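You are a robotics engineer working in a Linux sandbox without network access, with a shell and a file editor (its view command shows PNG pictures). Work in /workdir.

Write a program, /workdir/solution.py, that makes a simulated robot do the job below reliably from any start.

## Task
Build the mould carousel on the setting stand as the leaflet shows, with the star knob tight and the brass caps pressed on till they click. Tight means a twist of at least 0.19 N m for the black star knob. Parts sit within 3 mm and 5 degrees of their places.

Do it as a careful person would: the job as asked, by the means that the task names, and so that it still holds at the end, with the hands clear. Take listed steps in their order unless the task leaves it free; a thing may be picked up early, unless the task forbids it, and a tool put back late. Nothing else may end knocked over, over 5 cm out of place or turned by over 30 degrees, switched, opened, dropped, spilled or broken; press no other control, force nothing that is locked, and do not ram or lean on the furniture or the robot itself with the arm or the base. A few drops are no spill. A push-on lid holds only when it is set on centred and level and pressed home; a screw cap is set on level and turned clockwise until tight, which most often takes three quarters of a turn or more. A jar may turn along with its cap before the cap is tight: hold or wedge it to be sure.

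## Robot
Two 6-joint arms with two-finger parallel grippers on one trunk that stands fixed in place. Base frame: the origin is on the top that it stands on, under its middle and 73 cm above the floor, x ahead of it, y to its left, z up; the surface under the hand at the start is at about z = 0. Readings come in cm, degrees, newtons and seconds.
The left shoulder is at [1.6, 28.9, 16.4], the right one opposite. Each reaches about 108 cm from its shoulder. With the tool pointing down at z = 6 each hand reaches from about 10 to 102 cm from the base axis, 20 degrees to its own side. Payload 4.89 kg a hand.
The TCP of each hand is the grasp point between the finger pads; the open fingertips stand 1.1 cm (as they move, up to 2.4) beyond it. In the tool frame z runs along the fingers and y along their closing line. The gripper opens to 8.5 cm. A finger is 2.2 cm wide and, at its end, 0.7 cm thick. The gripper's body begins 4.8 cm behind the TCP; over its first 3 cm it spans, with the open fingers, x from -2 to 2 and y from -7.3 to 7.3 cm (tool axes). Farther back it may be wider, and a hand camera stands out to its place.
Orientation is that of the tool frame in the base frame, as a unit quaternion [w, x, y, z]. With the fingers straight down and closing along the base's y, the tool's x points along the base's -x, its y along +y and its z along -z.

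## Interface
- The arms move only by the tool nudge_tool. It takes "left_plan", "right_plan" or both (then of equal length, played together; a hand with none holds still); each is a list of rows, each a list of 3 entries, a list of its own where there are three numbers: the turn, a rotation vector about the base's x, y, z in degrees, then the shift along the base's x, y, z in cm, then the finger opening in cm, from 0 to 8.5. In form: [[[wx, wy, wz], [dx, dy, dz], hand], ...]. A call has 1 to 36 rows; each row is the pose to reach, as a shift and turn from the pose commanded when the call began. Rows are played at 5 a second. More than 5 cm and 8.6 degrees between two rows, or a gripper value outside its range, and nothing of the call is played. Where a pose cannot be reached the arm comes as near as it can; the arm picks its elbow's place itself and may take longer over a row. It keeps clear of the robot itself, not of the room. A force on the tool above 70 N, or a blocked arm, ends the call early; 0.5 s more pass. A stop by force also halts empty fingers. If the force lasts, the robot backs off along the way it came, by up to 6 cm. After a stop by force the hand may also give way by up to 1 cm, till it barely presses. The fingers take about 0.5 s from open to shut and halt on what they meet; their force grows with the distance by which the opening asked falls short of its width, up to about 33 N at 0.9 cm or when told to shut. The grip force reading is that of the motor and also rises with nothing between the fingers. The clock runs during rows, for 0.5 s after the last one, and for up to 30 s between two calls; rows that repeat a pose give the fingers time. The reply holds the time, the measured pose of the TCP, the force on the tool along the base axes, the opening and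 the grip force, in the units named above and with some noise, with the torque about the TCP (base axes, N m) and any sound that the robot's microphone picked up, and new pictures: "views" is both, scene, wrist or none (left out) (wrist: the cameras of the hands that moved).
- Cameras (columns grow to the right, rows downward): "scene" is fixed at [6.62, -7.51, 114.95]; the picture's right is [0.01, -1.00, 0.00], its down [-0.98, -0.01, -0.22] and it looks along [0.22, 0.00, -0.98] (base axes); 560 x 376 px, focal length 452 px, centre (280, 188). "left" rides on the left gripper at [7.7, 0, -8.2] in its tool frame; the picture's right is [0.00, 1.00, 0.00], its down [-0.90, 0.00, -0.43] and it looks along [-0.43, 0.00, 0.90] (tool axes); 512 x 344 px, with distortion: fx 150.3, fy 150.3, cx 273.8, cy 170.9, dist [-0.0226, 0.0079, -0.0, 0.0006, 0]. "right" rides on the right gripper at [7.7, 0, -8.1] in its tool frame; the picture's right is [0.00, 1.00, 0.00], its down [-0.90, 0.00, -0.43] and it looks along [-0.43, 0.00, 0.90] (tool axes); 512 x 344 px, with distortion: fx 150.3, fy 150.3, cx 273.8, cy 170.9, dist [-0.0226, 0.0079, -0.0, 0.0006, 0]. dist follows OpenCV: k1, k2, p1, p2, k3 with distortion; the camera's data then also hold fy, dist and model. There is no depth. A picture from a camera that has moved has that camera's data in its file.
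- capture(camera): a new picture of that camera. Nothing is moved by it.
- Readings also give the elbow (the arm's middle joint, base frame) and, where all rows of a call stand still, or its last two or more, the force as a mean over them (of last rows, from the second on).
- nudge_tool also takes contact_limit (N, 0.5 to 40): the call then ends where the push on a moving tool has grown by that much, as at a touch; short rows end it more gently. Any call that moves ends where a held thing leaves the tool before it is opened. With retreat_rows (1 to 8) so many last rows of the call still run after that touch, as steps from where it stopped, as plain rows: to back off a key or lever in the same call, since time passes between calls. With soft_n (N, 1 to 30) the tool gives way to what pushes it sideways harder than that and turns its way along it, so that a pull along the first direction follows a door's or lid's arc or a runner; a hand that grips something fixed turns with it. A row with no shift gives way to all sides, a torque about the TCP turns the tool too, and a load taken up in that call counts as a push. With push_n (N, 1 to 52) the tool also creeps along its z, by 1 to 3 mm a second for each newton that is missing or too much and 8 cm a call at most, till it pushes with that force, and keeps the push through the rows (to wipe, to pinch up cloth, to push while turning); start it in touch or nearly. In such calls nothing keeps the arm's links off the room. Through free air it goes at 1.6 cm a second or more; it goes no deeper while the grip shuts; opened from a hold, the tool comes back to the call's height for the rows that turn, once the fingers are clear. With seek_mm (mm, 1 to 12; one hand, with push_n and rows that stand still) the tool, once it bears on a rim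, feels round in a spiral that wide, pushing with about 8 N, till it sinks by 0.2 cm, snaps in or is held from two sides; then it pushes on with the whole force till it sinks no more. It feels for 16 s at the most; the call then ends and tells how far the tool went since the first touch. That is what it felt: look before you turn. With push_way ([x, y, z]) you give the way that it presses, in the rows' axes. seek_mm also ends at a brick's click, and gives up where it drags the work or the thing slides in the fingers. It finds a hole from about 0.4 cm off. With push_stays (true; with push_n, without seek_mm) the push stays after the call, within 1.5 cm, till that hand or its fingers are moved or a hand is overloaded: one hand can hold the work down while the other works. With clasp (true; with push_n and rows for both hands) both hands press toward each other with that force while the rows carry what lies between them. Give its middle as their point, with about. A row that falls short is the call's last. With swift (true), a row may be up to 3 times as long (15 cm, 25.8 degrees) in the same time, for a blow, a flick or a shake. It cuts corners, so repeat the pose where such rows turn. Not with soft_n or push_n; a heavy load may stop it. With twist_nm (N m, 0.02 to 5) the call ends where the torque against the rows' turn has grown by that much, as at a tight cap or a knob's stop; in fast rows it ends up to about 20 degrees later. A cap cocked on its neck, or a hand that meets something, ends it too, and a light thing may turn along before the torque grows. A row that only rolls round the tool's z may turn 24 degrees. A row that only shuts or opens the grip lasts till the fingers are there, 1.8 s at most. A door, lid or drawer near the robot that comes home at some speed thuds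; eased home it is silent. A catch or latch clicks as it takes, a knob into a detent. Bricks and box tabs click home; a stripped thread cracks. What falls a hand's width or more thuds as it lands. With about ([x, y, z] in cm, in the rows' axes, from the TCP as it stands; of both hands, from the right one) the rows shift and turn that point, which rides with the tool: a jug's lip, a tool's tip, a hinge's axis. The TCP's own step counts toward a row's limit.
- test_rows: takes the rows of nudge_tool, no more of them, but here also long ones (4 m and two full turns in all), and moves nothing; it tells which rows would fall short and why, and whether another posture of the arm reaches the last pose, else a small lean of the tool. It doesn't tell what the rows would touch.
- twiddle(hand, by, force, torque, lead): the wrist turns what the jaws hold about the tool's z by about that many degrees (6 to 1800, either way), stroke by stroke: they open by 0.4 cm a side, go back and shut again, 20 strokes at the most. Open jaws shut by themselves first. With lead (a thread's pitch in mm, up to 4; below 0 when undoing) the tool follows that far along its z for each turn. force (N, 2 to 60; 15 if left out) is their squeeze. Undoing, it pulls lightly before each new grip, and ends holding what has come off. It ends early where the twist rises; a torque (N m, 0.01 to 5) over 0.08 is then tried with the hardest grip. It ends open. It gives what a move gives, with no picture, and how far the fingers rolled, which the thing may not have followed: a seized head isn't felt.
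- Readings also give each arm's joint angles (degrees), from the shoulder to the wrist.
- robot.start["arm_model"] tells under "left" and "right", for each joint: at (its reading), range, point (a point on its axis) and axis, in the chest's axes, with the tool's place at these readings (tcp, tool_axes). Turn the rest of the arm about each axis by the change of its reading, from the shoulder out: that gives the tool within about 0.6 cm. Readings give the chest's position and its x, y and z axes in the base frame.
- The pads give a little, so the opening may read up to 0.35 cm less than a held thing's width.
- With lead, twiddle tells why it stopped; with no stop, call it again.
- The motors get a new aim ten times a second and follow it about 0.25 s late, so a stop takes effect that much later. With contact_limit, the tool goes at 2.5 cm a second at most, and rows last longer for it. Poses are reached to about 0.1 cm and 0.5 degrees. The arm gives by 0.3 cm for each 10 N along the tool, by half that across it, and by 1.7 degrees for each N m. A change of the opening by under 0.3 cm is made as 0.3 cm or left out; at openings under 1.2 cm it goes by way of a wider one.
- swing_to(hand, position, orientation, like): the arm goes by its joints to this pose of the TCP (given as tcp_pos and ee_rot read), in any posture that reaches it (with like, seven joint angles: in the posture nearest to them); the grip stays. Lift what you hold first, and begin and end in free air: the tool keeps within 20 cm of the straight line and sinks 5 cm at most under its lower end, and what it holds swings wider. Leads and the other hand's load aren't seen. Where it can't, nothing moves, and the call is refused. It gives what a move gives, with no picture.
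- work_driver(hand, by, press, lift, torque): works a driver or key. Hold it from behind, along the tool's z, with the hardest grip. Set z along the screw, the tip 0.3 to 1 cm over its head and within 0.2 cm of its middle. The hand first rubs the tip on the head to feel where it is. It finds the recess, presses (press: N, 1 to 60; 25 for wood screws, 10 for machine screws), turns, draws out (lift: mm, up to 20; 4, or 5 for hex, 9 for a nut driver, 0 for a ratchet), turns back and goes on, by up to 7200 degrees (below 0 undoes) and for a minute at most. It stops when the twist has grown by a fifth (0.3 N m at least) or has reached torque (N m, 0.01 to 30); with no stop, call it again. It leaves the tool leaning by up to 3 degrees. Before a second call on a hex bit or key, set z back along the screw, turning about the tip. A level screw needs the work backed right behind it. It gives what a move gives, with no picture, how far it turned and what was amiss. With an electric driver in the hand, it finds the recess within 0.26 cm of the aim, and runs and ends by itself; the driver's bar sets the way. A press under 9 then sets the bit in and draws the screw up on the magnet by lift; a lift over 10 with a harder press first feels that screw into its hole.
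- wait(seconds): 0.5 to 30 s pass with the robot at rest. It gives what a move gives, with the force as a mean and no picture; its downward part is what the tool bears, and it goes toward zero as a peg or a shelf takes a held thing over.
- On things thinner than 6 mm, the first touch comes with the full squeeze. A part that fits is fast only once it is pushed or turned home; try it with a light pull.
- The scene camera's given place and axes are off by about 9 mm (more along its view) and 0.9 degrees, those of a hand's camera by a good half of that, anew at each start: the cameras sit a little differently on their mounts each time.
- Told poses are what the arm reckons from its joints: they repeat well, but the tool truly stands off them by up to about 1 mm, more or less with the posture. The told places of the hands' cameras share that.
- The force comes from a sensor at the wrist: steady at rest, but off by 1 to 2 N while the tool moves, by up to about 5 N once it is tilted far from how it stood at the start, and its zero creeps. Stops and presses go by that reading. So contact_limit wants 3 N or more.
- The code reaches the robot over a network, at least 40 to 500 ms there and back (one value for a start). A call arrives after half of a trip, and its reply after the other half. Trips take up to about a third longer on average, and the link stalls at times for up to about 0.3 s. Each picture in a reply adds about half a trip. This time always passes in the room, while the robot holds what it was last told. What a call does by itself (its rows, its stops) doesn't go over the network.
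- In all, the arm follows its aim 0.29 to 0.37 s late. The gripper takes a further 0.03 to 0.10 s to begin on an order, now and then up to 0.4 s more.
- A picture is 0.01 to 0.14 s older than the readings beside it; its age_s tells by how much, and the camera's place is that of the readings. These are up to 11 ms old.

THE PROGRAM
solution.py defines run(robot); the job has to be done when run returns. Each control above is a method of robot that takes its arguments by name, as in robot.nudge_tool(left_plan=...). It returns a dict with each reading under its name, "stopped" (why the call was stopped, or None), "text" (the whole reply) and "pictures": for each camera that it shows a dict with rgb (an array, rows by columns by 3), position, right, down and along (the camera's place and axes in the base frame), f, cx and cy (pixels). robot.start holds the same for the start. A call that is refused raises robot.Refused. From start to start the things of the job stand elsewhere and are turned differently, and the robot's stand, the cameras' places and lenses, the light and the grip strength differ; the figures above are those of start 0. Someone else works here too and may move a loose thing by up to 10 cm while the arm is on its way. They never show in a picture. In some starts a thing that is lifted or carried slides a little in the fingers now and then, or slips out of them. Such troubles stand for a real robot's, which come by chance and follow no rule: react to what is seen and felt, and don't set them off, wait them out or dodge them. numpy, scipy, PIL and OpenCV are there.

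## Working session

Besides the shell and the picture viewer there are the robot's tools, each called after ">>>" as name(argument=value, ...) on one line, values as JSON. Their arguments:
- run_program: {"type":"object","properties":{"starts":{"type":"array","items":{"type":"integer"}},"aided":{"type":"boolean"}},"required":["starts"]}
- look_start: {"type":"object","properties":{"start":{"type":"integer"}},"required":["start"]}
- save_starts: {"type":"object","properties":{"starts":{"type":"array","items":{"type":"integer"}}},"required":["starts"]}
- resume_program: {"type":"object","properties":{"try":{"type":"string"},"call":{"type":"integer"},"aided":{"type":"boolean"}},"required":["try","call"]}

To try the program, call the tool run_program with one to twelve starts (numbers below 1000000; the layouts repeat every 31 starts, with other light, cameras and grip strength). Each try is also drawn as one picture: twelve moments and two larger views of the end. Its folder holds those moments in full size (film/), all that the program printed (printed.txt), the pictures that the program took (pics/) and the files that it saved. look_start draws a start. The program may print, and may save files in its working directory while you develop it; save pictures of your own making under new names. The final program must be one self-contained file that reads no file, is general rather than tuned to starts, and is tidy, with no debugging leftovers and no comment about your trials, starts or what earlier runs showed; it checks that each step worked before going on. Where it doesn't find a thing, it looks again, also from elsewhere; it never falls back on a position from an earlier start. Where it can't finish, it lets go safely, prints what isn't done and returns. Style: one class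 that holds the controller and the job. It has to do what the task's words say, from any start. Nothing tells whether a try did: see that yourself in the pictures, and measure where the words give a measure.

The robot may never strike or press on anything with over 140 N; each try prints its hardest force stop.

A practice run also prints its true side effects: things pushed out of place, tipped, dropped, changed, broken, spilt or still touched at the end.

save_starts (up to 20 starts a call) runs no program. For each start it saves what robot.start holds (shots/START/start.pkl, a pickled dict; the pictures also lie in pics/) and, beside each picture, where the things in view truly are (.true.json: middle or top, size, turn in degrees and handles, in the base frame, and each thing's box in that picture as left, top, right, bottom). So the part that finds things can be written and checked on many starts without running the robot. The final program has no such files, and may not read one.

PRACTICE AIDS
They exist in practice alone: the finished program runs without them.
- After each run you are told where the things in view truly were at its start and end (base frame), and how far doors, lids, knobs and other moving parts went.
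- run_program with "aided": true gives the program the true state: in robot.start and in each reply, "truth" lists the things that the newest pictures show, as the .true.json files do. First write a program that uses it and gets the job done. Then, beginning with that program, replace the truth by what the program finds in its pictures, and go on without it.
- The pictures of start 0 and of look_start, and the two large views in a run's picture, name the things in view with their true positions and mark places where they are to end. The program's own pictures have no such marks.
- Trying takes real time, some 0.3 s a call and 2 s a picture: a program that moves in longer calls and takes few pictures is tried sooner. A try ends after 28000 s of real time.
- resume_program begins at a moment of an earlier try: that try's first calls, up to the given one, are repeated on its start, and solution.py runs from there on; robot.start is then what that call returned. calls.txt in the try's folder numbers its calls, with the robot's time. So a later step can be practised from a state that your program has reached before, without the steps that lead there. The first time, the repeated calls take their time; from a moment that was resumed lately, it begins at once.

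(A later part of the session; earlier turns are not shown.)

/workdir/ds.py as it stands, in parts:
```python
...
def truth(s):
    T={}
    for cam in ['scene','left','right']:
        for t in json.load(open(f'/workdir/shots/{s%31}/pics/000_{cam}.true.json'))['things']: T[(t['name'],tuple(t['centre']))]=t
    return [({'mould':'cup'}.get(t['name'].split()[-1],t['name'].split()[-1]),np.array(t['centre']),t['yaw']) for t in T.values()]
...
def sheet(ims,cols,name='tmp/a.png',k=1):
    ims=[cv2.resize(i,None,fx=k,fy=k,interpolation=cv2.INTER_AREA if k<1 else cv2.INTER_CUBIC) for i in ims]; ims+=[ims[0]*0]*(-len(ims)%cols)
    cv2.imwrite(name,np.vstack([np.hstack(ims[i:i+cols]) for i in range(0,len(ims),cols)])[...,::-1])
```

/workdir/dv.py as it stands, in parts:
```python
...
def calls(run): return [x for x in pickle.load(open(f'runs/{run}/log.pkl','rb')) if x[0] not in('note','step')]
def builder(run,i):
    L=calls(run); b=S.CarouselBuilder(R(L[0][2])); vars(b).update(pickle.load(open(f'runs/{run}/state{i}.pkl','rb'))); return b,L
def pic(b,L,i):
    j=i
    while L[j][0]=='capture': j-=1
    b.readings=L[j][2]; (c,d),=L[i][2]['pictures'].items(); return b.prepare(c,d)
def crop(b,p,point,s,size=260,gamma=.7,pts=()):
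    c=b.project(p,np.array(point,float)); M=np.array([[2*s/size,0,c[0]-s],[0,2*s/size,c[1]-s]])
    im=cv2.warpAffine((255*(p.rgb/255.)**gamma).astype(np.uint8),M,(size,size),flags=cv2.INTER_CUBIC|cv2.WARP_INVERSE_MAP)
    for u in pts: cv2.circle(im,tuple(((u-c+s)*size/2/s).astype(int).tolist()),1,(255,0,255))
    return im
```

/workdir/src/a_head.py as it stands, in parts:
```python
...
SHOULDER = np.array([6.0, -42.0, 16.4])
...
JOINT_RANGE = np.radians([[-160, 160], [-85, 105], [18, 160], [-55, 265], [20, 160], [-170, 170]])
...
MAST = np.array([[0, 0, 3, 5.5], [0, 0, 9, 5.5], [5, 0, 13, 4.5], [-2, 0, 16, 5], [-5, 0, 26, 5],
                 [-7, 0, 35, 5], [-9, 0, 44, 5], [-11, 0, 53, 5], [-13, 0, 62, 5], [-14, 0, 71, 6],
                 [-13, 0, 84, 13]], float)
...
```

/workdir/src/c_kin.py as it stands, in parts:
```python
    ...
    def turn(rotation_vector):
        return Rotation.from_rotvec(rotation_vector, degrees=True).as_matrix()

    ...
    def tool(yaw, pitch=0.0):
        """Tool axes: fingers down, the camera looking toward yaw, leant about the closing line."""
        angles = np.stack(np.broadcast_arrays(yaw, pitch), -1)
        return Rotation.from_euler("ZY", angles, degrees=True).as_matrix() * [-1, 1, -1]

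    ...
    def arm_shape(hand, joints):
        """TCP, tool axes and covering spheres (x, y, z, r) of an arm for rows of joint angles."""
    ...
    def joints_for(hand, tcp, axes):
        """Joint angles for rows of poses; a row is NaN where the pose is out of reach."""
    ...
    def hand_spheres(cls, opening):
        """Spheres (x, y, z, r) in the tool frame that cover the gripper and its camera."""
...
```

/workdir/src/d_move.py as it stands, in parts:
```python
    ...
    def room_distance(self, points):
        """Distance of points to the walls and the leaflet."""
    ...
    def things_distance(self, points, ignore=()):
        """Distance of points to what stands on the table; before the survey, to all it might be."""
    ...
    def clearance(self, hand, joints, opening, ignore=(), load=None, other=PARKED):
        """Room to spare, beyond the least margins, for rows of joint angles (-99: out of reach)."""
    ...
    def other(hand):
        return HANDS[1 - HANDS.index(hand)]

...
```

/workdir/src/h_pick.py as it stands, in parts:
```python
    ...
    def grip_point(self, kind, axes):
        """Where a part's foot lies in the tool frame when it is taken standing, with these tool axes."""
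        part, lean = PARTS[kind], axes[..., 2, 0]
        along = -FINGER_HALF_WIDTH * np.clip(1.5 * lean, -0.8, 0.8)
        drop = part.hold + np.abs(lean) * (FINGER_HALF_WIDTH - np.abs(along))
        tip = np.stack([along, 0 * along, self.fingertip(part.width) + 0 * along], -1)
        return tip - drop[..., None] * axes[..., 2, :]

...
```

```bash
cd /workdir && cat src/h_pick.py src/i_fit.py
```

```text
    # ------------------------------------------------------------------ taking and carrying

    def load_spheres(self, hand):
        """Spheres in the tool frame that cover what the hand holds, or None."""
        if self.held is None or self.held.hand != hand:
            return None
        part = PARTS[self.held.thing.kind]
        size = min(max(part.height / 2, 0.7), 1.2)
        rim = (part.foot - 0.7 * size) * self.heading(np.linspace(0, 360, int(4 * part.foot) + 1)[1:])
        centres = np.vstack([rim + z * UP for z in np.arange(0.6 * size, part.height + 0.1, 1.4 * size)])
        if self.held.thing.kind == "plate":
            centres = np.vstack([centres, 0.45 * rim + 0.4 * UP]
                                + [PIN_CIRCLE * self.heading(FIFTHS) + z * UP for z in (2.5, 4.5, 6.5)])
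        return np.column_stack([self.held.offset + centres @ self.held.axes.T, np.full(len(centres), size)])

    def grip_point(self, kind, axes):
        """Where a part's foot lies in the tool frame when it is taken standing, with these tool axes."""
        part, lean = PARTS[kind], axes[..., 2, 0]
        along = -FINGER_HALF_WIDTH * np.clip(1.5 * lean, -0.8, 0.8)
        drop = part.hold + np.abs(lean) * (FINGER_HALF_WIDTH - np.abs(along))
        tip = np.stack([along, 0 * along, self.fingertip(part.width) + 0 * along], -1)
        return tip - drop[..., None] * axes[..., 2, :]

    @staticmethod
    def rise(kind):
        """How far over its grip the hand looks at a part."""
        return (PIN_HEIGHT if kind == "plate" else PARTS[kind].height) - PARTS[kind].hold + 3.5

    def rate(self, hand, tcp, axes, opening, lifts, ignore, load=None):
        """The cost of rows of poses that the hand has to rise from by these lifts; inf where it can't."""
        joints = self.joints_for(hand, tcp, axes)
        spare = np.where(np.isfinite(joints).all(1), 1.2, -1.0)
        for lift in lifts:
            free = spare > 0
            raised = self.joints_for(hand, tcp[free] + lift * UP, axes[free])
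            spare[free] = np.minimum(spare[free], self.clearance(hand, raised, opening, ignore, load))
        stretch = np.maximum(0.6 - joints[:, 2], 0)
        return np.where(spare > 0, 3 * (1.2 - spare) + 0.3 * np.abs(joints[:, 5]) + 4 * stretch, np.inf)

    def best_grip(self, hand, thing, pitches, liked=None):
        """Cost, TCP and tool axes of the best way for this hand to take a part."""
        part = PARTS[thing.kind]
        period = {"plate": 36, "knob": 60}.get(thing.kind, 15)
        yaws, pitches = (v.ravel() for v in np.meshgrid(thing.yaw + np.arange(0, 360, period), pitches))
        axes = self.tool(yaws, pitches)
        tcp = thing.place - np.einsum("nij,nj->ni", axes, self.grip_point(thing.kind, axes))
        lifts = np.linspace(0.2, self.rise(thing.kind), 4)
        cost = self.rate(hand, tcp, axes, part.width + 2 * FINGER_GAP, lifts, [thing]) + np.abs(pitches) / 12
        if liked is not None:
            cost -= 1.5 * (np.abs(axes - liked).max((1, 2)) < 0.1)
        return cost.min(), tcp[cost.argmin()], axes[cost.argmin()]

    def take(self, hand, thing, pitches):
        """Looks at a part from close above, takes it and lifts it."""
        part, lift, liked = PARTS[thing.kind], self.rise(thing.kind) * UP, None
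        for _ in range(4):
            cost, tcp, axes = self.best_grip(hand, thing, pitches, liked)
            if np.isinf(cost):
                raise Setback(f"no room to take the {thing.kind}")
            now, now_axes = self.pose(hand)
            if liked is not None and np.linalg.norm(tcp + lift - now) < 1.2 and np.abs(axes - now_axes).max() < 0.1:
                break
            self.opening[hand] = part.width + 2 * FINGER_GAP
            self.last_seen = thing.place
            self.travel(hand, tcp + lift, axes)
            if not any(thing is shown for shown in self.look_round(self.take_picture(hand))):
                thing.votes -= 4
                raise Setback(f"the {thing.kind} is not where it was seen")
            liked = axes
        else:
            raise Setback(f"the {thing.kind} does not keep its place")
        self.go(hand, tcp + lift, axes, 0.08)
        if self.slide(hand, tcp - self.pose(hand)[0], step=1.0, contact_limit=5)["stopped"]:
            self.slide(hand, lift)
            thing.votes -= 2
            raise Setback(f"the fingers met something on the way to the {thing.kind}")
        self.set_fingers(hand, part.width - 1.3)
        if not self.gripping(hand, thing.kind):
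            self.set_fingers(hand, part.width + 2 * FINGER_GAP)
            self.slide(hand, lift)
            thing.votes -= 2
            raise Setback(f"the fingers did not close on the {thing.kind}")
        picture = self.take_picture(hand)
        tcp, axes = self.pose(hand)
        swing = 4.0 if thing.kind in ("plate", "knob") else 0.0
        place = tcp + axes @ self.grip_point(thing.kind, axes)
        place, yaw = self.fit_standing([picture], thing.kind, place * [1, 1, 0], thing.yaw, 0.25, swing)
        seen = axes.T @ (place - tcp)
        self.held = SimpleNamespace(hand=hand, thing=thing, offset=seen * [1, 0, 1], aside=seen[1],
                                    axes=axes.T @ self.turn(yaw * UP))
        self.loose = [other for other in self.loose if other is not thing]
        if self.slide(hand, lift, step=2.0)["stopped"] or not self.gripping(hand, thing.kind):
            raise Setback(f"the {thing.kind} did not come up with the hand")

    def gripping(self, hand, kind):
        return -0.6 < self.readings[hand + "_gripper_width"] - PARTS[kind].width < 0.45

    def check_hold(self):
        """Looks how far the held part has slid down in the fingers, and allows for it."""
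        hand, kind = self.held.hand, self.held.thing.kind
        if not self.gripping(hand, kind):
            raise Setback(f"the {kind} has left the fingers")
        picture = self.take_picture(hand)
        axes = self.pose(hand)[1]
        place = self.foot() + self.held.aside * axes[:, 1]
        found = self.fit([picture], kind, place - 0.5 * UP, axes @ self.held.axes, [[0, 0, 0.8, 0, 0, 0]])[0]
        self.note("slip", kind, (place - found)[2], self.held.offset, self.held.aside)
        if (place - found)[2] > 0.12:
            self.held.offset += axes.T @ (found - place)

    def foot(self):
        """Where the held part's foot is."""
        tcp, axes = self.pose(self.held.hand)
        return tcp + axes @ self.held.offset

    def let_go(self, lift):
        """Opens the fingers and rises; gives the part, at the place where it was left."""
        hand, thing = self.held.hand, self.held.thing
        frame = self.pose(hand)[1] @ self.held.axes
        thing.place, thing.yaw = self.foot(), np.degrees(np.arctan2(frame[1, 0], frame[0, 0]))
        self.held = None
        self.set_fingers(hand, PARTS[thing.kind].width + 1.2)
        self.slide(hand, lift * UP, step=2.5)
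        return thing

    def free_spots(self, kind, near):
        """Places on the table with room round them for a part and a hand, the nearest first."""
        xs, ys = np.arange(14, self.back_wall - 10, 3.0), np.arange(self.side_wall + 12, 50, 3.0)
        spots = np.stack(np.broadcast_arrays(xs[:, None], ys, 0.0), -1).reshape(-1, 3)
        room = np.minimum(self.things_distance(spots + 0.3 * UP), self.room_distance(spots) - 4) - PARTS[kind].foot
        free = (room > 1.5) & (np.linalg.norm(spots - self.stand.place, axis=1) > CLEAR_RADIUS + 3)
        spots, room = spots[free], room[free]
        return spots[np.argsort(np.linalg.norm(spots - near, axis=1) - 6 * np.minimum(room, 5))]

    def set_aside(self, taker):
        """Stands the held part on the table where this hand can take it from straight above."""
        hand, thing, lift = self.held.hand, self.held.thing, self.rise(self.held.thing.kind)
        axes = self.turn(np.arange(0, 360, 20.0)[:, None] * UP) @ self.held.axes.T
        for spot in self.free_spots(thing.kind, self.foot() * [1, 1, 0])[:150]:
            tcp = spot - axes @ self.held.offset
            cost = self.rate(hand, tcp, axes, PARTS[thing.kind].width + 1.2, (0.5, lift), ())
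            there = SimpleNamespace(kind=thing.kind, place=spot, yaw=20.0 * cost.argmin())
            if cost.min() < 4 and self.best_grip(taker, there, [0])[0] < 2:
                break
        else:
            raise Setback(f"no free spot for the {thing.kind}")
        self.travel(hand, tcp[cost.argmin()] + lift * UP, axes[cost.argmin()])
        self.set_down(lift)

    def set_down(self, lift):
        """Lowers the held part till it stands, and lets go of it."""
        self.slide(self.held.hand, -(self.foot()[2] + 0.3) * UP, step=1.0, contact_limit=4)
        thing = self.let_go(lift)
        thing.place[2], thing.distance = 0.0, 99.0
        self.loose.append(thing)

    # ------------------------------------------------------------------ fitting

    def seat(self, hand, kind, pin):
        """Where a part's foot belongs, as this arm reckons places."""
        place = self.spindle[hand] if pin is None else self.pin_feet[hand][pin]
        return place * [1, 1, 0] + PARTS[kind].seat * UP

    def best_seating(self, hand, kind, pin, offset, own_axes):
        """Cost, TCP and tool axes of the best way to hold a part as low on its seat as the palm allows."""
        yaws = self.stand.index + 36 + FIFTHS if kind == "plate" else np.arange(0, 360, 7.5)
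        axes = self.turn(yaws[:, None] * UP) @ own_axes.T
        tcp = self.seat(hand, kind, pin) - axes @ offset
        if pin is None:
            tcp[:, 2] = np.maximum(tcp[:, 2], STUD_TOP + 0.4 - PALM)
        above = self.entry(kind) + 2.5 - PARTS[kind].seat
        under = [thing for thing in self.fitted if kind == "cap" and thing.kind == "cup" and thing.pin == pin]
        cost = self.rate(hand, tcp, axes, PARTS[kind].width + 1.2, np.linspace(0.4, above, 4), under)
        return cost.min(), tcp[cost.argmin()], axes[cost.argmin()]

    @staticmethod
    def entry(kind):
        """The height of the tip that a part is slid over."""
        return PARTS["plate"].seat + PIN_HEIGHT if COUNTS[kind] > 1 else STUD_TOP

    def fetch(self, kind, pin):
        """Takes a part of this kind from straight above, by a hand that can fit it."""
        for _ in range(3):
            things = [thing for thing in self.loose if thing.kind == kind and thing.votes > 0]
            if not things:
                raise Setback(f"no loose {kind} is to be seen")
            upright = self.tool(0.0)
            fitters = {hand: self.best_seating(hand, kind, pin, self.grip_point(kind, upright),
                                               upright.T @ self.turn(0 * UP))[0] for hand in HANDS}
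            if np.isinf(min(fitters.values())):
                raise Setback(f"neither hand has room to fit the {kind}")
            ways = []
            for thing in things:
                for hand in HANDS:
                    extra = 20 * max(2 - thing.votes, 0) + 0.5 * self.parked(hand)
                    ways.append((self.best_grip(hand, thing, [0])[0] + fitters[hand] + extra, hand, thing, [0]))
                    if ways[-1][0] > 7:
                        ways.append((self.best_grip(hand, thing, PITCHES)[0] + 8 + extra, hand, thing, PITCHES))
            cost, hand, thing, pitches = min(ways, key=lambda way: way[0])
            if np.isinf(cost):
                raise Setback(f"no room to take the {kind}")
            self.take(hand, thing, pitches)
            if len(pitches) == 1:
                return
            self.set_aside(min(fitters, key=fitters.get))
        raise Setback(f"the {kind} could not be taken from above")

    def mount_part(self, pin):
        """Carries the held part over its seat, slides it on and makes it fast."""
        hand, kind = self.held.hand, self.held.thing.kind
        cost, _, axes = self.best_seating(hand, kind, pin, self.held.offset, self.held.axes)
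        if np.isinf(cost):
            raise Setback(f"no room to fit the {kind}")
        seat = self.seat(hand, kind, pin)
        over = seat * [1, 1, 0] + (self.entry(kind) + 2.5) * UP - axes @ self.held.offset
        self.travel(hand, over, axes)
        self.check_hold()
        self.twist_zero, self.sounds = self.slide(hand, (0, 0, 0), rest=2)[hand + "_torque"][2], []
        self.slide_on(seat, axes)
        if kind == "knob":
            self.screw_knob()
        if kind == "cap":
            self.press_cap(seat)
        thing = self.let_go(over[2] - self.pose(hand)[0][2])
        thing.place, thing.pin = seat, pin
        self.fitted.append(thing)
        self.note("seen", kind, self.height_seen(hand, thing))

    def height_seen(self, hand, thing):
        picture = self.take_picture(hand)
        axes = self.turn(thing.yaw * UP)
        found = self.fit([picture], thing.kind, thing.place + 0.4 * UP, axes, [[0, 0, 1.0, 0, 0, 0]])[0]
        return np.array([found[2] - thing.place[2], self.match(picture, thing.kind, found, axes, TOP_EDGE)])

    def slide_on(self, seat, axes):
        """Lowers the held part over its pin or the spindle as far as it goes, feeling for the way if need be."""
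        hand, kind = self.held.hand, self.held.thing.kind
        lowest = max(seat[2], self.entry(kind) + 0.4 - PALM - self.held.offset[2])
        home = {"knob": STUD_TOP + 0.15, "cap": seat[2] + 0.4}.get(kind, lowest + 0.25)
        for width in (5, 8):
            self.go(hand, seat * [1, 1, 0] + (self.entry(kind) + 0.8) * UP - axes @ self.held.offset, axes, 0.04)
            self.slide(hand, (lowest - 0.2 - self.foot()[2]) * UP, step=0.5, contact_limit=5)
            self.note("down", self.foot() - seat)
            for _ in range(2):
                if self.foot()[2] > home or kind == "knob":
                    self.push(hand, 9, seek_mm=width)
                    self.note("seek", self.foot() - seat)
                if kind == "plate" and home < self.foot()[2] < INDEX_TOP + 0.3:
                    self.feel_for_index(home)
                if not self.gripping(hand, kind):
                    raise Setback(f"the {kind} has left the fingers")
                if self.foot()[2] < home:
                    return
                if self.foot()[2] > self.entry(kind) - 0.3:
                    break
            self.slide(hand, (self.entry(kind) + 1.5 - self.foot()[2]) * UP, step=1.0, contact_limit=20)
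            self.check_hold()
        raise Setback(f"the {kind} does not slide on")

    def feel_for_index(self, home):
        """Turns the plate to and fro on the red pin till one of its holes drops over it."""
        for turn in (4, -8, 13, -18):
            rows = [(share * turn * UP, (0, 0, 0)) for share in np.linspace(0, 1, 2 * abs(turn) + 1)[1:]]
            self.play(self.held.hand, rows, push_n=5, twist_nm=0.15)
            self.note("index", self.foot())
            if self.foot()[2] < INDEX_TOP - 0.7:
                self.push(self.held.hand, 7)
            if self.foot()[2] < home:
                return

    def free_roll(self, hand, way):
        """How far the wrist can roll this way (1 is anticlockwise), in whole sixths of a turn."""
        tcp, axes = self.pose(hand)
        rolled = self.turn(way * np.arange(15, 241, 15.0)[:, None] * UP) @ axes
        joints = self.joints_for(hand, np.tile(tcp, (len(rolled), 1)), rolled)
        free = (self.clearance(hand, joints, PARTS["knob"].width + 1.4) > 0) & (np.abs(joints[:, 5]) < 2.6)
        return 60 * (np.logical_and.accumulate(free).sum() // 4)

    def screw_knob(self):
        """Runs the knob down its thread stroke by stroke, then tightens it in small steps."""
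        hand, width = self.held.hand, PARTS["knob"].width
        start, turned = self.foot()[2], 0
        while True:
            if turned > 360 * 12:
                raise Setback("the knob does not come tight")
            stroke = self.free_roll(hand, -1)
            if stroke:
                rows = [(-angle * UP, (0, 0, 0)) for angle in np.arange(7.5, stroke + 1, 7.5)]
                before = self.pose(hand)[1]
                if self.play(hand, rows, push_n=5, twist_nm=0.11)["stopped"]:
                    if self.tighten_knob():
                        self.note("tight", turned, start, self.foot())
                        return
                    stroke = -self.turn_between(before, self.pose(hand)[1])[2] % 360
                turned += stroke
                self.note("stroke", turned, self.foot(), self.readings[hand + "_torque"][2])
            if not self.gripping(hand, "knob"):
                raise Setback("the knob has left the fingers")
            foot = max(min(start, STUD_TOP) - THREAD_PITCH * turned / 360, PARTS["knob"].seat)
            self.set_fingers(hand, width + 1.4)
            back = self.free_roll(hand, 1)
            axes = self.tool(0.0)
            axes = self.turn((np.degrees(np.arctan2(*-self.pose(hand)[1][1::-1, 0])) + back) * UP) @ axes
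            if back:
                self.play(hand, [(angle * UP, (0, 0, 0)) for angle in np.arange(20, back + 1, 20.0)])
            self.held.offset = self.grip_point("knob", axes)
            self.go(hand, self.spindle[hand] + foot * UP - axes @ self.held.offset, axes, 0.05)
            self.set_fingers(hand, width - 1.3)

    def tighten_knob(self):
        """Turns on in small steps while the knob resists; tells whether the twist was reached."""
        hand = self.held.hand
        for _ in range(10):
            twist = self.slide(hand, (0, 0, 0), rest=3)[hand + "_torque"][2] - self.twist_zero
            self.note("twist", twist)
            if twist > KNOB_TWIST:
                return True
            self.slide(hand, (0, 0, 0), -3 * UP)
        return False

    def press_cap(self, seat):
        """Presses the held cap till it clicks."""
        hand = self.held.hand
        for force in (24, 34):
            self.push(hand, force)
            self.note("press", self.foot() - seat, self.sounds)
            if self.sounds:
                return
        raise Setback("the cap does not click")

    def measure_plate(self):
        """Finds the pins of the clamped plate, as each arm reckons places."""
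        plate = next(thing for thing in self.fitted if thing.kind == "plate")
        for hand in sorted(HANDS, key=self.parked):
            pictures = self.circle_stand(hand, 21)
            plate.place, plate.yaw = self.fit_standing(pictures, "plate", plate.place, plate.yaw, 0.35, 4.0)
            self.pin_feet[hand] = self.pins(plate)
            self.note("plate", hand, plate.place - self.spindle[hand], plate.yaw)

    def clear_stand(self):
        """Moves away the parts that the plate would overhang."""
        for _ in range(12):
            near = [thing for thing in self.loose if thing.kind != "plate" and thing.votes > 1
                    and np.linalg.norm(thing.place - self.stand.place) < CLEAR_RADIUS]
            ways = [(self.best_grip(hand, thing, PITCHES)[0] + 1.5 * self.parked(hand), hand, thing)
                    for thing in near for hand in HANDS]
            if not ways:
                return
            _, hand, thing = min(ways, key=lambda way: way[0])
            self.take(hand, thing, PITCHES)
            self.set_aside(min(HANDS, key=lambda one: np.linalg.norm(self.stand.place - SHOULDER * MIRROR[one])
                               - 10 * (one == hand)))

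    # ------------------------------------------------------------------ the job

    def recover(self, kind):
        """After a setback: puts down what is still held, or looks for what was lost."""
        if self.held is not None:
            hand, kind = self.held.hand, self.held.thing.kind
            if self.gripping(hand, kind):
                self.set_aside(hand)
                return
            self.last_seen = self.foot()
            self.held = None
            self.set_fingers(hand, PARTS[kind].width + 1.2)
        elif self.missing(kind) <= 0 and all(thing.votes > 0 for thing in self.loose if thing.kind == kind):
            return
        self.search(kind, self.stand.place if self.last_seen is None else self.last_seen)

    def step(self, kind, pin):
        """Fits one part, trying anew after each setback."""
        for tries_left in reversed(range(6)):
            try:
                if kind == "plate":
                    self.clear_stand()
                if pin is not None and not self.pin_feet:
                    self.measure_plate()
                self.fetch(kind, pin)
                self.mount_part(pin)
                return
            except Setback as setback:
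                self.note("SETBACK", str(setback))
                if not tries_left:
                    raise
                self.recover(kind)
```

```bash
cd /workdir && cat dv.py t_hv.py t_r13.py sm.py lg.py pv.py ds.py; ls runs; du -sh runs; df -h . | tail -1
```

```text
# helpers: builder with state from a run, pictures by call number
from ds import *
import solution as S
from types import SimpleNamespace as NS
np.set_printoptions(precision=2,suppress=True,linewidth=200)
def calls(run): return [x for x in pickle.load(open(f'runs/{run}/log.pkl','rb')) if x[0] not in('note','step')]
def builder(run,i):
    L=calls(run); b=S.CarouselBuilder(R(L[0][2])); vars(b).update(pickle.load(open(f'runs/{run}/state{i}.pkl','rb'))); return b,L
def pic(b,L,i):
    j=i
    while L[j][0]=='capture': j-=1
    b.readings=L[j][2]; (c,d),=L[i][2]['pictures'].items(); return b.prepare(c,d)
def crop(b,p,point,s,size=260,gamma=.7,pts=()):
    c=b.project(p,np.array(point,float)); M=np.array([[2*s/size,0,c[0]-s],[0,2*s/size,c[1]-s]])
    im=cv2.warpAffine((255*(p.rgb/255.)**gamma).astype(np.uint8),M,(size,size),flags=cv2.INTER_CUBIC|cv2.WARP_INVERSE_MAP)
    for u in pts: cv2.circle(im,tuple(((u-c+s)*size/2/s).astype(int).tolist()),1,(255,0,255))
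    return im
from dv import *
def hovers(run):
    LL=pickle.load(open(f'runs/{run}/log.pkl','rb')); c=0; st=0; out=[]; done=set()
    for n,k,r in LL:
        if n=='step': st=k[0]
        elif n=='note':
            if k[0]=='slip' and st not in done: out.append((st,c,k)); done.add(st)
        elif n!='start': c+=1
    return out
if __name__=='__main__':
  ims=[]
  for run in ('010_start17','010_start20'):
    b,L=builder(run,6)
    for st,c,k in hovers(run):
        if st in (5,6,8,10,11,13,15,16,18):
            p=pic(b,L,c); q=b.pin_feet[p.camera][st%5]*[1,1,0]
            ims.append(crop(b,p,q+[0,0,11.5],45,255,.8,pts=b.project(p,q+np.array([5.6,12])[:,None]*S.UP)))
  sheet(ims,6)
from dv import *
b,L=builder('010_start13',9); b.readings=L[-2][2] if L[-1][0]=='capture' else L[-1][2]
print([j['range'] for j in L[0][2]['arm_model']['right']['joints']] if 'joints' in L[0][2]['arm_model']['right'] else L[0][2]['arm_model']['right'])
th=NS(kind='ring',place=np.array([3.2,-58.1,0]),yaw=0,votes=3)
yaws,pit=(v.ravel() for v in np.meshgrid(np.arange(0,360,5.),np.arange(-75,46,5.)))
axes=b.tool(yaws,pit); tcp=th.place-np.einsum('nij,nj->ni',axes,b.grip_point('ring',axes))
for h in S.HANDS:
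    J=b.joints_for(h,tcp,axes); c=np.minimum(b.clearance(h,b.joints_for(h,tcp+.2*S.UP,axes),6.8,[th]),b.clearance(h,b.joints_for(h,tcp+4*S.UP,axes),6.8,[th]))
    print(h,np.isfinite(J).all(1).sum(),(c>0).sum())
    for i in np.argsort(-c)[:6]: print(yaws[i],pit[i],round(c[i],2),np.degrees(J[i]).round())
    print(sorted(set(pit[c>0])))
# compact summary of runs: sm.py RUN...
import pickle,sys,glob,numpy as np
for run in sorted(sum((glob.glob(f'runs/{a}*') for a in sys.argv[1:]),[])):
    try: L=pickle.load(open(run+'/log.pkl','rb'))
    except Exception as e: print(run,e); continue
    c=0; out=[]; last=None; seeks=0; slips=[]; seen=[]
    for n,k,r in L:
        if n=='step': last=k
        elif n=='note':
            if k[0]=='SETBACK': out.append(f'  #{c} step{last[0] if last else -1}: {k[1][:150]}')
            if k[0]=='seek': seeks+=1
            if k[0]=='slip' and k[2]>.25: slips.append(f'{k[1]}#{c}:{k[2]:.1f}')
            if k[0]=='seen' and abs(k[2][0])>.25: seen.append(f'{k[1]}#{c}:{k[2][0]:.1f}')
        elif n!='start':
            c+=1
            if r.get('heard') and r['heard']!='snap': out.append(f"  #{c} heard {r['heard']}")
    print(run[5:],'step',last and last[0],'calls',c,'seeks',seeks,'slips',*slips,'| seen off',*seen); print(*out,sep='\n') if out else 0
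    p=open(run+'/printed.txt').read().strip()
    if p: print('   PRINT',p[-200:].replace('\n',' / '))
import pickle,sys,numpy as np,re
np.set_printoptions(precision=2,suppress=True,linewidth=200)
L=pickle.load(open(f'runs/{sys.argv[1]}/log.pkl','rb')); mode=sys.argv[2] if len(sys.argv)>2 else 'n'
lo,hi=(map(int,sys.argv[3].split(':')) if len(sys.argv)>3 else (0,9999)); c=0
for n,k,r in L:
    if n not in('note','step','start'): c+=1
    if not lo<=c<=hi: continue
    if n in('note','step'): print(' ',n[0],*[round(float(x),2) if isinstance(x,(float,np.floating)) else x for x in k])
    elif n not in('start','capture'):
        h='left' if 'left_plan' in k or k.get('hand')=='left' else 'right'
        opt={a:v for a,v in k.items() if not a.endswith('plan') and a not in('views','hand')}
        txt=' '.join(l for l in r['text'].split('\n') if not re.match(r'(left_|right_|time|chest|(left|right) joints allow)',l))
        if mode=='a' or (mode=='o' and (opt or r['stopped'])) or (r['stopped'] and not opt):
            print(c,f"{r['time']:.0f}s",h[0],n[:4],len(k.get(h+'_plan',[])),opt,np.array(r[h+'_tcp_pos']),np.array(r[h+'_ft_force']).round(1),np.array(r[h+'_torque']),r[h+'_gripper_width'],re.sub(r"stopped in row|\(\w+ hand\)|; the commanded.*|by as much as was asked|the \w+ tool went since the first|, or is held from two sides","",txt)[:200])
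# pv.py RUN cols k call call ... : pictures by call number (or 'last N')
from ds import *
import sys
L=[x for x in pickle.load(open(f'runs/{sys.argv[1]}/log.pkl','rb')) if x[0] not in('note','step')]
C=[i for i,x in enumerate(L) if x[0]=='capture']
a=sys.argv[4:]
idx=C[-int(a[1]):] if a[0]=='last' else [i for i in C if int(a[1])<=i<=int(a[2])] if a[0]=='range' else list(map(int,a))
ims=[]
for i in idx:
    im=next(iter(L[i][2]['pictures'].values()))['rgb'][:290].copy(); cv2.putText(im,str(i),(5,18),0,.6,(255,255,0)); ims.append(im)
sheet(ims,int(sys.argv[2]),k=float(sys.argv[3]))
import pickle,json,glob,numpy as np,cv2
def truth(s):
    T={}
    for cam in ['scene','left','right']:
        for t in json.load(open(f'/workdir/shots/{s%31}/pics/000_{cam}.true.json'))['things']: T[(t['name'],tuple(t['centre']))]=t
    return [({'mould':'cup'}.get(t['name'].split()[-1],t['name'].split()[-1]),np.array(t['centre']),t['yaw']) for t in T.values()]
class R:
    def __init__(s,st): s.start=st
def load(run,B):
    L=pickle.load(open(f'/workdir/runs/{run}/log.pkl','rb')); b=B(R(L[0][2])); P=[]
    for n,k,r in L:
        for c,d in r.get('pictures',{}).items():
            if c!='scene': P.append(b.prepare(c,d))
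    return b,P,L
def sheet(ims,cols,name='tmp/a.png',k=1):
    ims=[cv2.resize(i,None,fx=k,fy=k,interpolation=cv2.INTER_AREA if k<1 else cv2.INTER_CUBIC) for i in ims]; ims+=[ims[0]*0]*(-len(ims)%cols)
    cv2.imwrite(name,np.vstack([np.hstack(ims[i:i+cols]) for i in range(0,len(ims),cols)])[...,::-1])
003_start0
004_start0
005_start13
005_start17
005_start2
005_start20
006_start0
007_start0
008_start0
009_start0
010_start0
010_start13
010_start17
010_start20
876M	runs
/dev/vda        252G  2.3G   79G   3% /
```

```bash
cd /workdir && cat > t_r13.py <<'EOF'
from dv import *
b,L=builder('010_start13',9); b.readings=L[-2][2] if L[-1][0]=='capture' else L[-1][2]
print('walls',b.back_wall,b.side_wall,[ (t.kind,t.place[:2].round()) for t in b.loose if t.place[0]<25])
S.JOINT_RANGE[:]=np.radians([[-168,168],[-92,110],[10,162],[-63,270],[15,165],[-172,172]])
th=[t for t in b.loose if t.kind=='ring'][0]
def parts(hand,joints,opening,ignore):
    self=b
    tcp, axes, arm = self.arm_shape(hand, joints)
    def placed(spheres, origin, frame):
        centres = origin[:, None] + np.einsum("nij,kj->nki", frame, spheres[:, :3])
        return np.dstack([centres, np.broadcast_to(spheres[:, 3], centres.shape[:2])])
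    def apart(a, b):
        between = np.linalg.norm(a[:, :, None, :3] - b[:, None, :, :3], axis=-1)
        return (between - a[:, :, None, 3] - b[:, None, :, 3]).min((1, 2))
    shape = self.hand_spheres(opening); gripper=placed(shape,tcp,axes)
    ot,oa,oarm=self.arm_shape(self.other(hand), S.PARKED)
    nb=np.hstack([oarm, placed(self.hand_spheres(8.5), ot, oa), S.MAST[None]])
    moving, front = np.hstack([arm[:, 4:], gripper]), np.hstack([arm[:, 32:], gripper])
    bulky=gripper[:,shape[:,3]>1]
    return np.array([(self.room_distance(moving[..., :3]) - moving[..., 3]).min(1),(self.things_distance(front[..., :3], ignore) - front[..., 3]).min(1),(bulky[..., 2] - bulky[..., 3]).min(1),apart(moving, nb),apart(front[:, 4:], arm[:, :18]),apart(gripper, arm[:, 21:33])]).T
yaws,pit,side=(v.ravel() for v in np.meshgrid(np.arange(0,360,5.),np.arange(-45,66,5.),[0,-10,10,-20,20]))
axes=b.tool(yaws,pit)@b.turn(side[:,None]*np.array([1.,0,0])); tcp=th.place-np.einsum('nij,nj->ni',axes,b.grip_point('ring',axes))
for h in S.HANDS:
    J=b.joints_for(h,tcp,axes); c=np.minimum(b.clearance(h,b.joints_for(h,tcp+.2*S.UP,axes),6.8,[th]),b.clearance(h,b.joints_for(h,tcp+4*S.UP,axes),6.8,[th]))
    print(h,np.isfinite(J).all(1).sum(),(c>0).sum())
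    for m in (side==0,side!=0):
      for i in np.argsort(-np.where(m,c,-99))[:7]: print(yaws[i],pit[i],side[i],round(c[i],2),np.degrees(J[i]).round(),parts(h,J[i:i+1],6.8,[th])[0])
for s in range(31):
    T=[(k,p[:2].round()) for k,p,y in truth(s) if k in S.COUNTS and np.linalg.norm(p[:2]-S.SHOULDER[:2])<21]
    if T: print(s,*[f'{k}{tuple(p.astype(int).tolist())}' for k,p in T])
EOF
python t_r13.py
```

```text
walls 69.25 -69.0 [('cap', array([23., -4.]))]Traceback (most recent call last):
  File "/workdir/t_r13.py", line 5, in <module>
    th=[t for t in b.loose if t.kind=='ring'][0]
       ~~~~~~~~~~~~~~~~~~~~~~~~~~~~~~~~~~~~~~^^^
IndexError: list index out of range
```

```bash
cd /workdir && sed -i "s/^th=\[t for.*/th=NS(kind='ring',place=np.array([3.2,-58.1,0]),yaw=0,votes=3)/" t_r13.py && python t_r13.py; python sm.py 010_start13
```

```text
walls 69.25 -69.0 [('cap', array([23., -4.]))]
left 1583 0
35.0 55.0 0 -3.41 [ 72.  79.  29. 131.  38. 118.] [ 7.2  -0.27  2.64 -0.97 28.75 18.82]
40.0 55.0 0 -3.72 [ 72.  77.  35. 140.  41. 126.] [ 7.38 -0.01  2.64 -1.24 28.87 18.65]
30.0 55.0 0 -3.83 [ 72.  82.  21. 119.  37. 110.] [ 6.78 -0.5   2.64 -1.4  28.63 18.95]
30.0 60.0 0 -3.97 [ 71.  83.  22. 124.  32. 111.] [ 6.96 -0.48  2.27 -1.59 28.67 19.26]
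35.0 60.0 0 -3.98 [ 71.  80.  30. 136.  34. 120.] [ 7.29 -0.25  2.27 -1.59 28.82 19.14]
35.0 50.0 0 -4.09 [ 73.  79.  27. 126.  43. 117.] [ 7.09 -0.31  2.99 -1.32 28.69 18.47]
45.0 55.0 0 -4.11 [ 73.  76.  39. 149.  44. 133.] [ 7.59  0.2   2.64 -1.61 28.99 18.43]
60.0 55.0 -20 -3.12 [ 72.  80.  30. 135.  37. 134.] [ 7.36 -0.11  1.35 -0.58 28.8  18.95]
45.0 55.0 -10 -3.13 [ 72.  81.  26. 126.  37. 122.] [ 7.15 -0.32  2.04 -0.7  28.7  18.92]
65.0 55.0 -20 -3.43 [ 72.  78.  36. 145.  39. 142.] [ 7.6   0.14  1.35 -0.86 28.93 18.77]
45.0 60.0 -10 -3.46 [ 71.  81.  28. 133.  33. 124.] [ 7.23 -0.26  1.74 -1.08 28.78 19.21]
50.0 55.0 -10 -3.48 [ 72.  78.  32. 137.  39. 130.] [ 7.35 -0.12  2.04 -0.87 28.83 18.77]
60.0 60.0 -20 -3.5 [ 71.  81.  32. 143.  33. 136.] [ 7.44 -0.07  1.14 -1.1  28.91 19.18]
60.0 50.0 -20 -3.6 [ 72.  80.  26. 127.  40. 133.] [ 7.29 -0.15  1.55 -0.68 28.71 18.69]
right 2894 11
190.0 60.0 0 -0.24 [-166.   10.  145.   95.   87.    2.] [ 2.13 -0.15  2.27 35.44  2.92 11.99]
190.0 55.0 0 -0.26 [-166.    4.  147.   97.   87.    2.] [ 2.23 -0.15  2.64 35.46  1.72 12.01]
195.0 55.0 0 -0.26 [-162.    5.  146.   96.   88.    2.] [ 0.64 -0.14  2.64 35.65  2.7  11.82]
195.0 50.0 0 -0.27 [-162.    0.  148.   98.   88.    2.] [ 1.04 -0.16  2.99 35.78  1.48 11.83]
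190.0 65.0 0 -0.27 [-166.   15.  143.   93.   87.    2.] [ 2.04 -0.16  1.86 35.84  4.13 11.97]
345.0 45.0 0 -0.3 [-87.  -4. 162. 141. 132. -65.] [ 0.9  -0.15  3.31 31.82  1.78  1.45]
165.0 -45.0 0 -0.3 [-87.  -4. 162. 141. 132. 115.] [ 0.9  -0.15  0.07 31.82  1.78  6.47]
50.0 -30.0 20 0.31 [-163.  -17.  155.  103.   88.  152.] [ 1.31  0.36  2.12 35.52  4.47 13.33]
45.0 -30.0 20 0.25 [-166.  -19.  156.  102.   87.  153.] [ 2.26  0.32  2.12 34.45  3.97 13.47]
45.0 -35.0 20 0.24 [-164.  -12.  153.  102.   88.  157.] [ 1.98  0.31  1.73 35.83  5.07 13.39]
45.0 -40.0 20 0.23 [-162.   -6.  151.  101.   88.  160.] [ 1.73  0.26  0.67 36.11  5.09 13.32]
40.0 -35.0 20 0.22 [-168.  -14.  155.  101.   87.  158.] [ 2.99  0.29  1.73 34.61  4.6  13.52]
40.0 -40.0 20 0.19 [-166.   -8.  152.  100.   87.  161.] [ 2.76  0.21  0.67 35.85  4.86 13.47]
50.0 -35.0 20 0.11 [-161.  -11.  152.  102.   89.  155.] [ 1.01  0.29  1.73 36.06  5.32 13.24]
0 ring(22, -34) ring(20, -44) cup(8, -23)
1 ring(26, -35) ring(18, -32)
2 ring(15, -28)
3 ring(26, -36) cup(21, -45)
4 ring(20, -38)
5 cup(17, -50) ring(27, -44) cup(20, -31)
6 ring(23, -37) cup(15, -59) ring(17, -48)
7 ring(20, -40)
8 cup(13, -26) cup(19, -38) cap(26, -40)
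9 ring(16, -29)
11 cup(22, -42)
13 cup(26, -46)
14 ring(21, -44)
15 cup(12, -59) cup(23, -50) ring(12, -26)
16 ring(23, -35) cup(20, -44)
17 cup(20, -36)
18 cup(11, -54) ring(20, -49)
19 cup(21, -41) cup(13, -25)
20 cup(20, -45)
21 cup(16, -51) ring(19, -41)
22 cup(10, -26) cap(24, -41)
23 ring(17, -58) cap(14, -51)
24 cup(18, -34) ring(13, -55) ring(23, -46)
25 cup(21, -42)
26 ring(19, -44)
27 cup(19, -37)
28 cup(19, -47)
29 ring(17, -27) ring(20, -47) ring(24, -37)
30 ring(21, -32)
010_start13 step 9 calls 369 seeks 4 slips | seen off
  #60 step1: the cup did not come up with the hand
  #341 step9: no loose ring is to be seen
  #369 step9: no room to take the ring
  #369 step9: no room to take the ring
  #369 step9: no room to take the ring
  #369 step9: no room to take the ring
  #369 step9: no room to take the ring
   PRINT 302, in step /     self.fetch(kind, pin) /     ~~~~~~~~~~^^^^^^^^^^^ /   File "solution.py", line 1125, in fetch /     raise Setback(f"no room to take the {kind}") / <run_path>.Setback: no room to take the ring
```

```bash
cd /workdir && cp -r src src_v1 && cat t_det.py | head -50; python pv.py 010_start0 2 1.0 last 2; python sm.py 010_start0 | head; python - <<'EOF'
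from dv import *
L=calls('010_start0')
print([(i,np.round(next(iter(x[2]['pictures'].values()))['position']).astype(int).tolist()) for i,x in enumerate(L) if x[0]=='capture' and np.linalg.norm(np.array(next(iter(x[2]['pictures'].values()))['position'][:2])-[30.6,-21.7])<16 and i>400])
EOF
```

```text
from ds import *
import solution as S, sys, time
B=S.CarouselBuilder
for run in sys.argv[1:]:
    b,P,L=load(run,B); b.find_walls(P[:2]); ims=[]; t=time.time()
    for i,p in enumerate(P):
        im=p.rgb.copy(); im[~p.clear]//=2; im[~p.clear,2]+=60
        for f in b.spot(p,S.PARTS):
            e=b.trace(p,f.kind,f.place,b.turn(f.yaw*S.UP))
            for u in e.pixels: im[int(u[1]+.5),int(u[0]+.5)]=(255,0,255)
            cv2.putText(im,f.kind[:3],tuple(map(int,e.pixels.max(0)-[8,-8])),0,.4,(255,255,0))
        ims.append(im[:270])
    print(time.time()-t)
    sheet(ims[2:14],3)
010_start0 step 14 calls 672 seeks 3 slips ring#270:0.3 cup#422:0.4 | seen off
  #353 heard thud
  #353 step10: stopped in row 5 (left hand): the held thing left the tool; the commanded pose is now the measured one
  #488 step14: no loose cup is to be seen
  #526 step14: no loose cup is to be seen
  #562 step14: no loose cup is to be seen
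  #599 step14: no loose cup is to be seen
  #636 step14: no loose cup is to be seen
  #672 step14: no loose cup is to be seen
   PRINT in step /     self.fetch(kind, pin) /     ~~~~~~~~~~^^^^^^^^^^^ /   File "solution.py", line 1110, in fetch /     raise Setback(f"no loose {kind} is to be seen") / <run_path>.Setback: no loose cup is to be seen
[(401, [41, -33, 13]), (415, [21, -12, 19]), (419, [21, -12, 13]), (444, [37, -32, 18]), (447, [37, -32, 13]), (481, [24, -10, 28]), (488, [24, -10, 28]), (494, [31, -28, 29]), (496, [23, -19, 29]), (501, [42, -22, 29]), (503, [22, -28, 29]), (531, [29, -32, 29]), (533, [21, -19, 29]), (538, [42, -22, 29]), (540, [22, -28, 29]), (567, [29, -31, 29]), (570, [20, -20, 29]), (575, [43, -21, 29]), (577, [20, -27, 29]), (604, [31, -29, 29]), (606, [23, -19, 29]), (611, [42, -22, 29]), (613, [17, -27, 29]), (641, [29, -32, 29]), (643, [23, -19, 29]), (648, [43, -21, 29]), (650, [16, -27, 29]), (652, [28, -37, 29])]
```

```bash
cd /workdir && python - <<'EOF'
from dv import *
b,L=builder('010_start0',14)
ims=[crop(b,pic(b,L,i),[30.6,-21.7,2],32,250,.8) for i in (401,415,444,481,494,496,501,503,533,652)]
sheet(ims,5)
EOF
```

```text
(no output)
```

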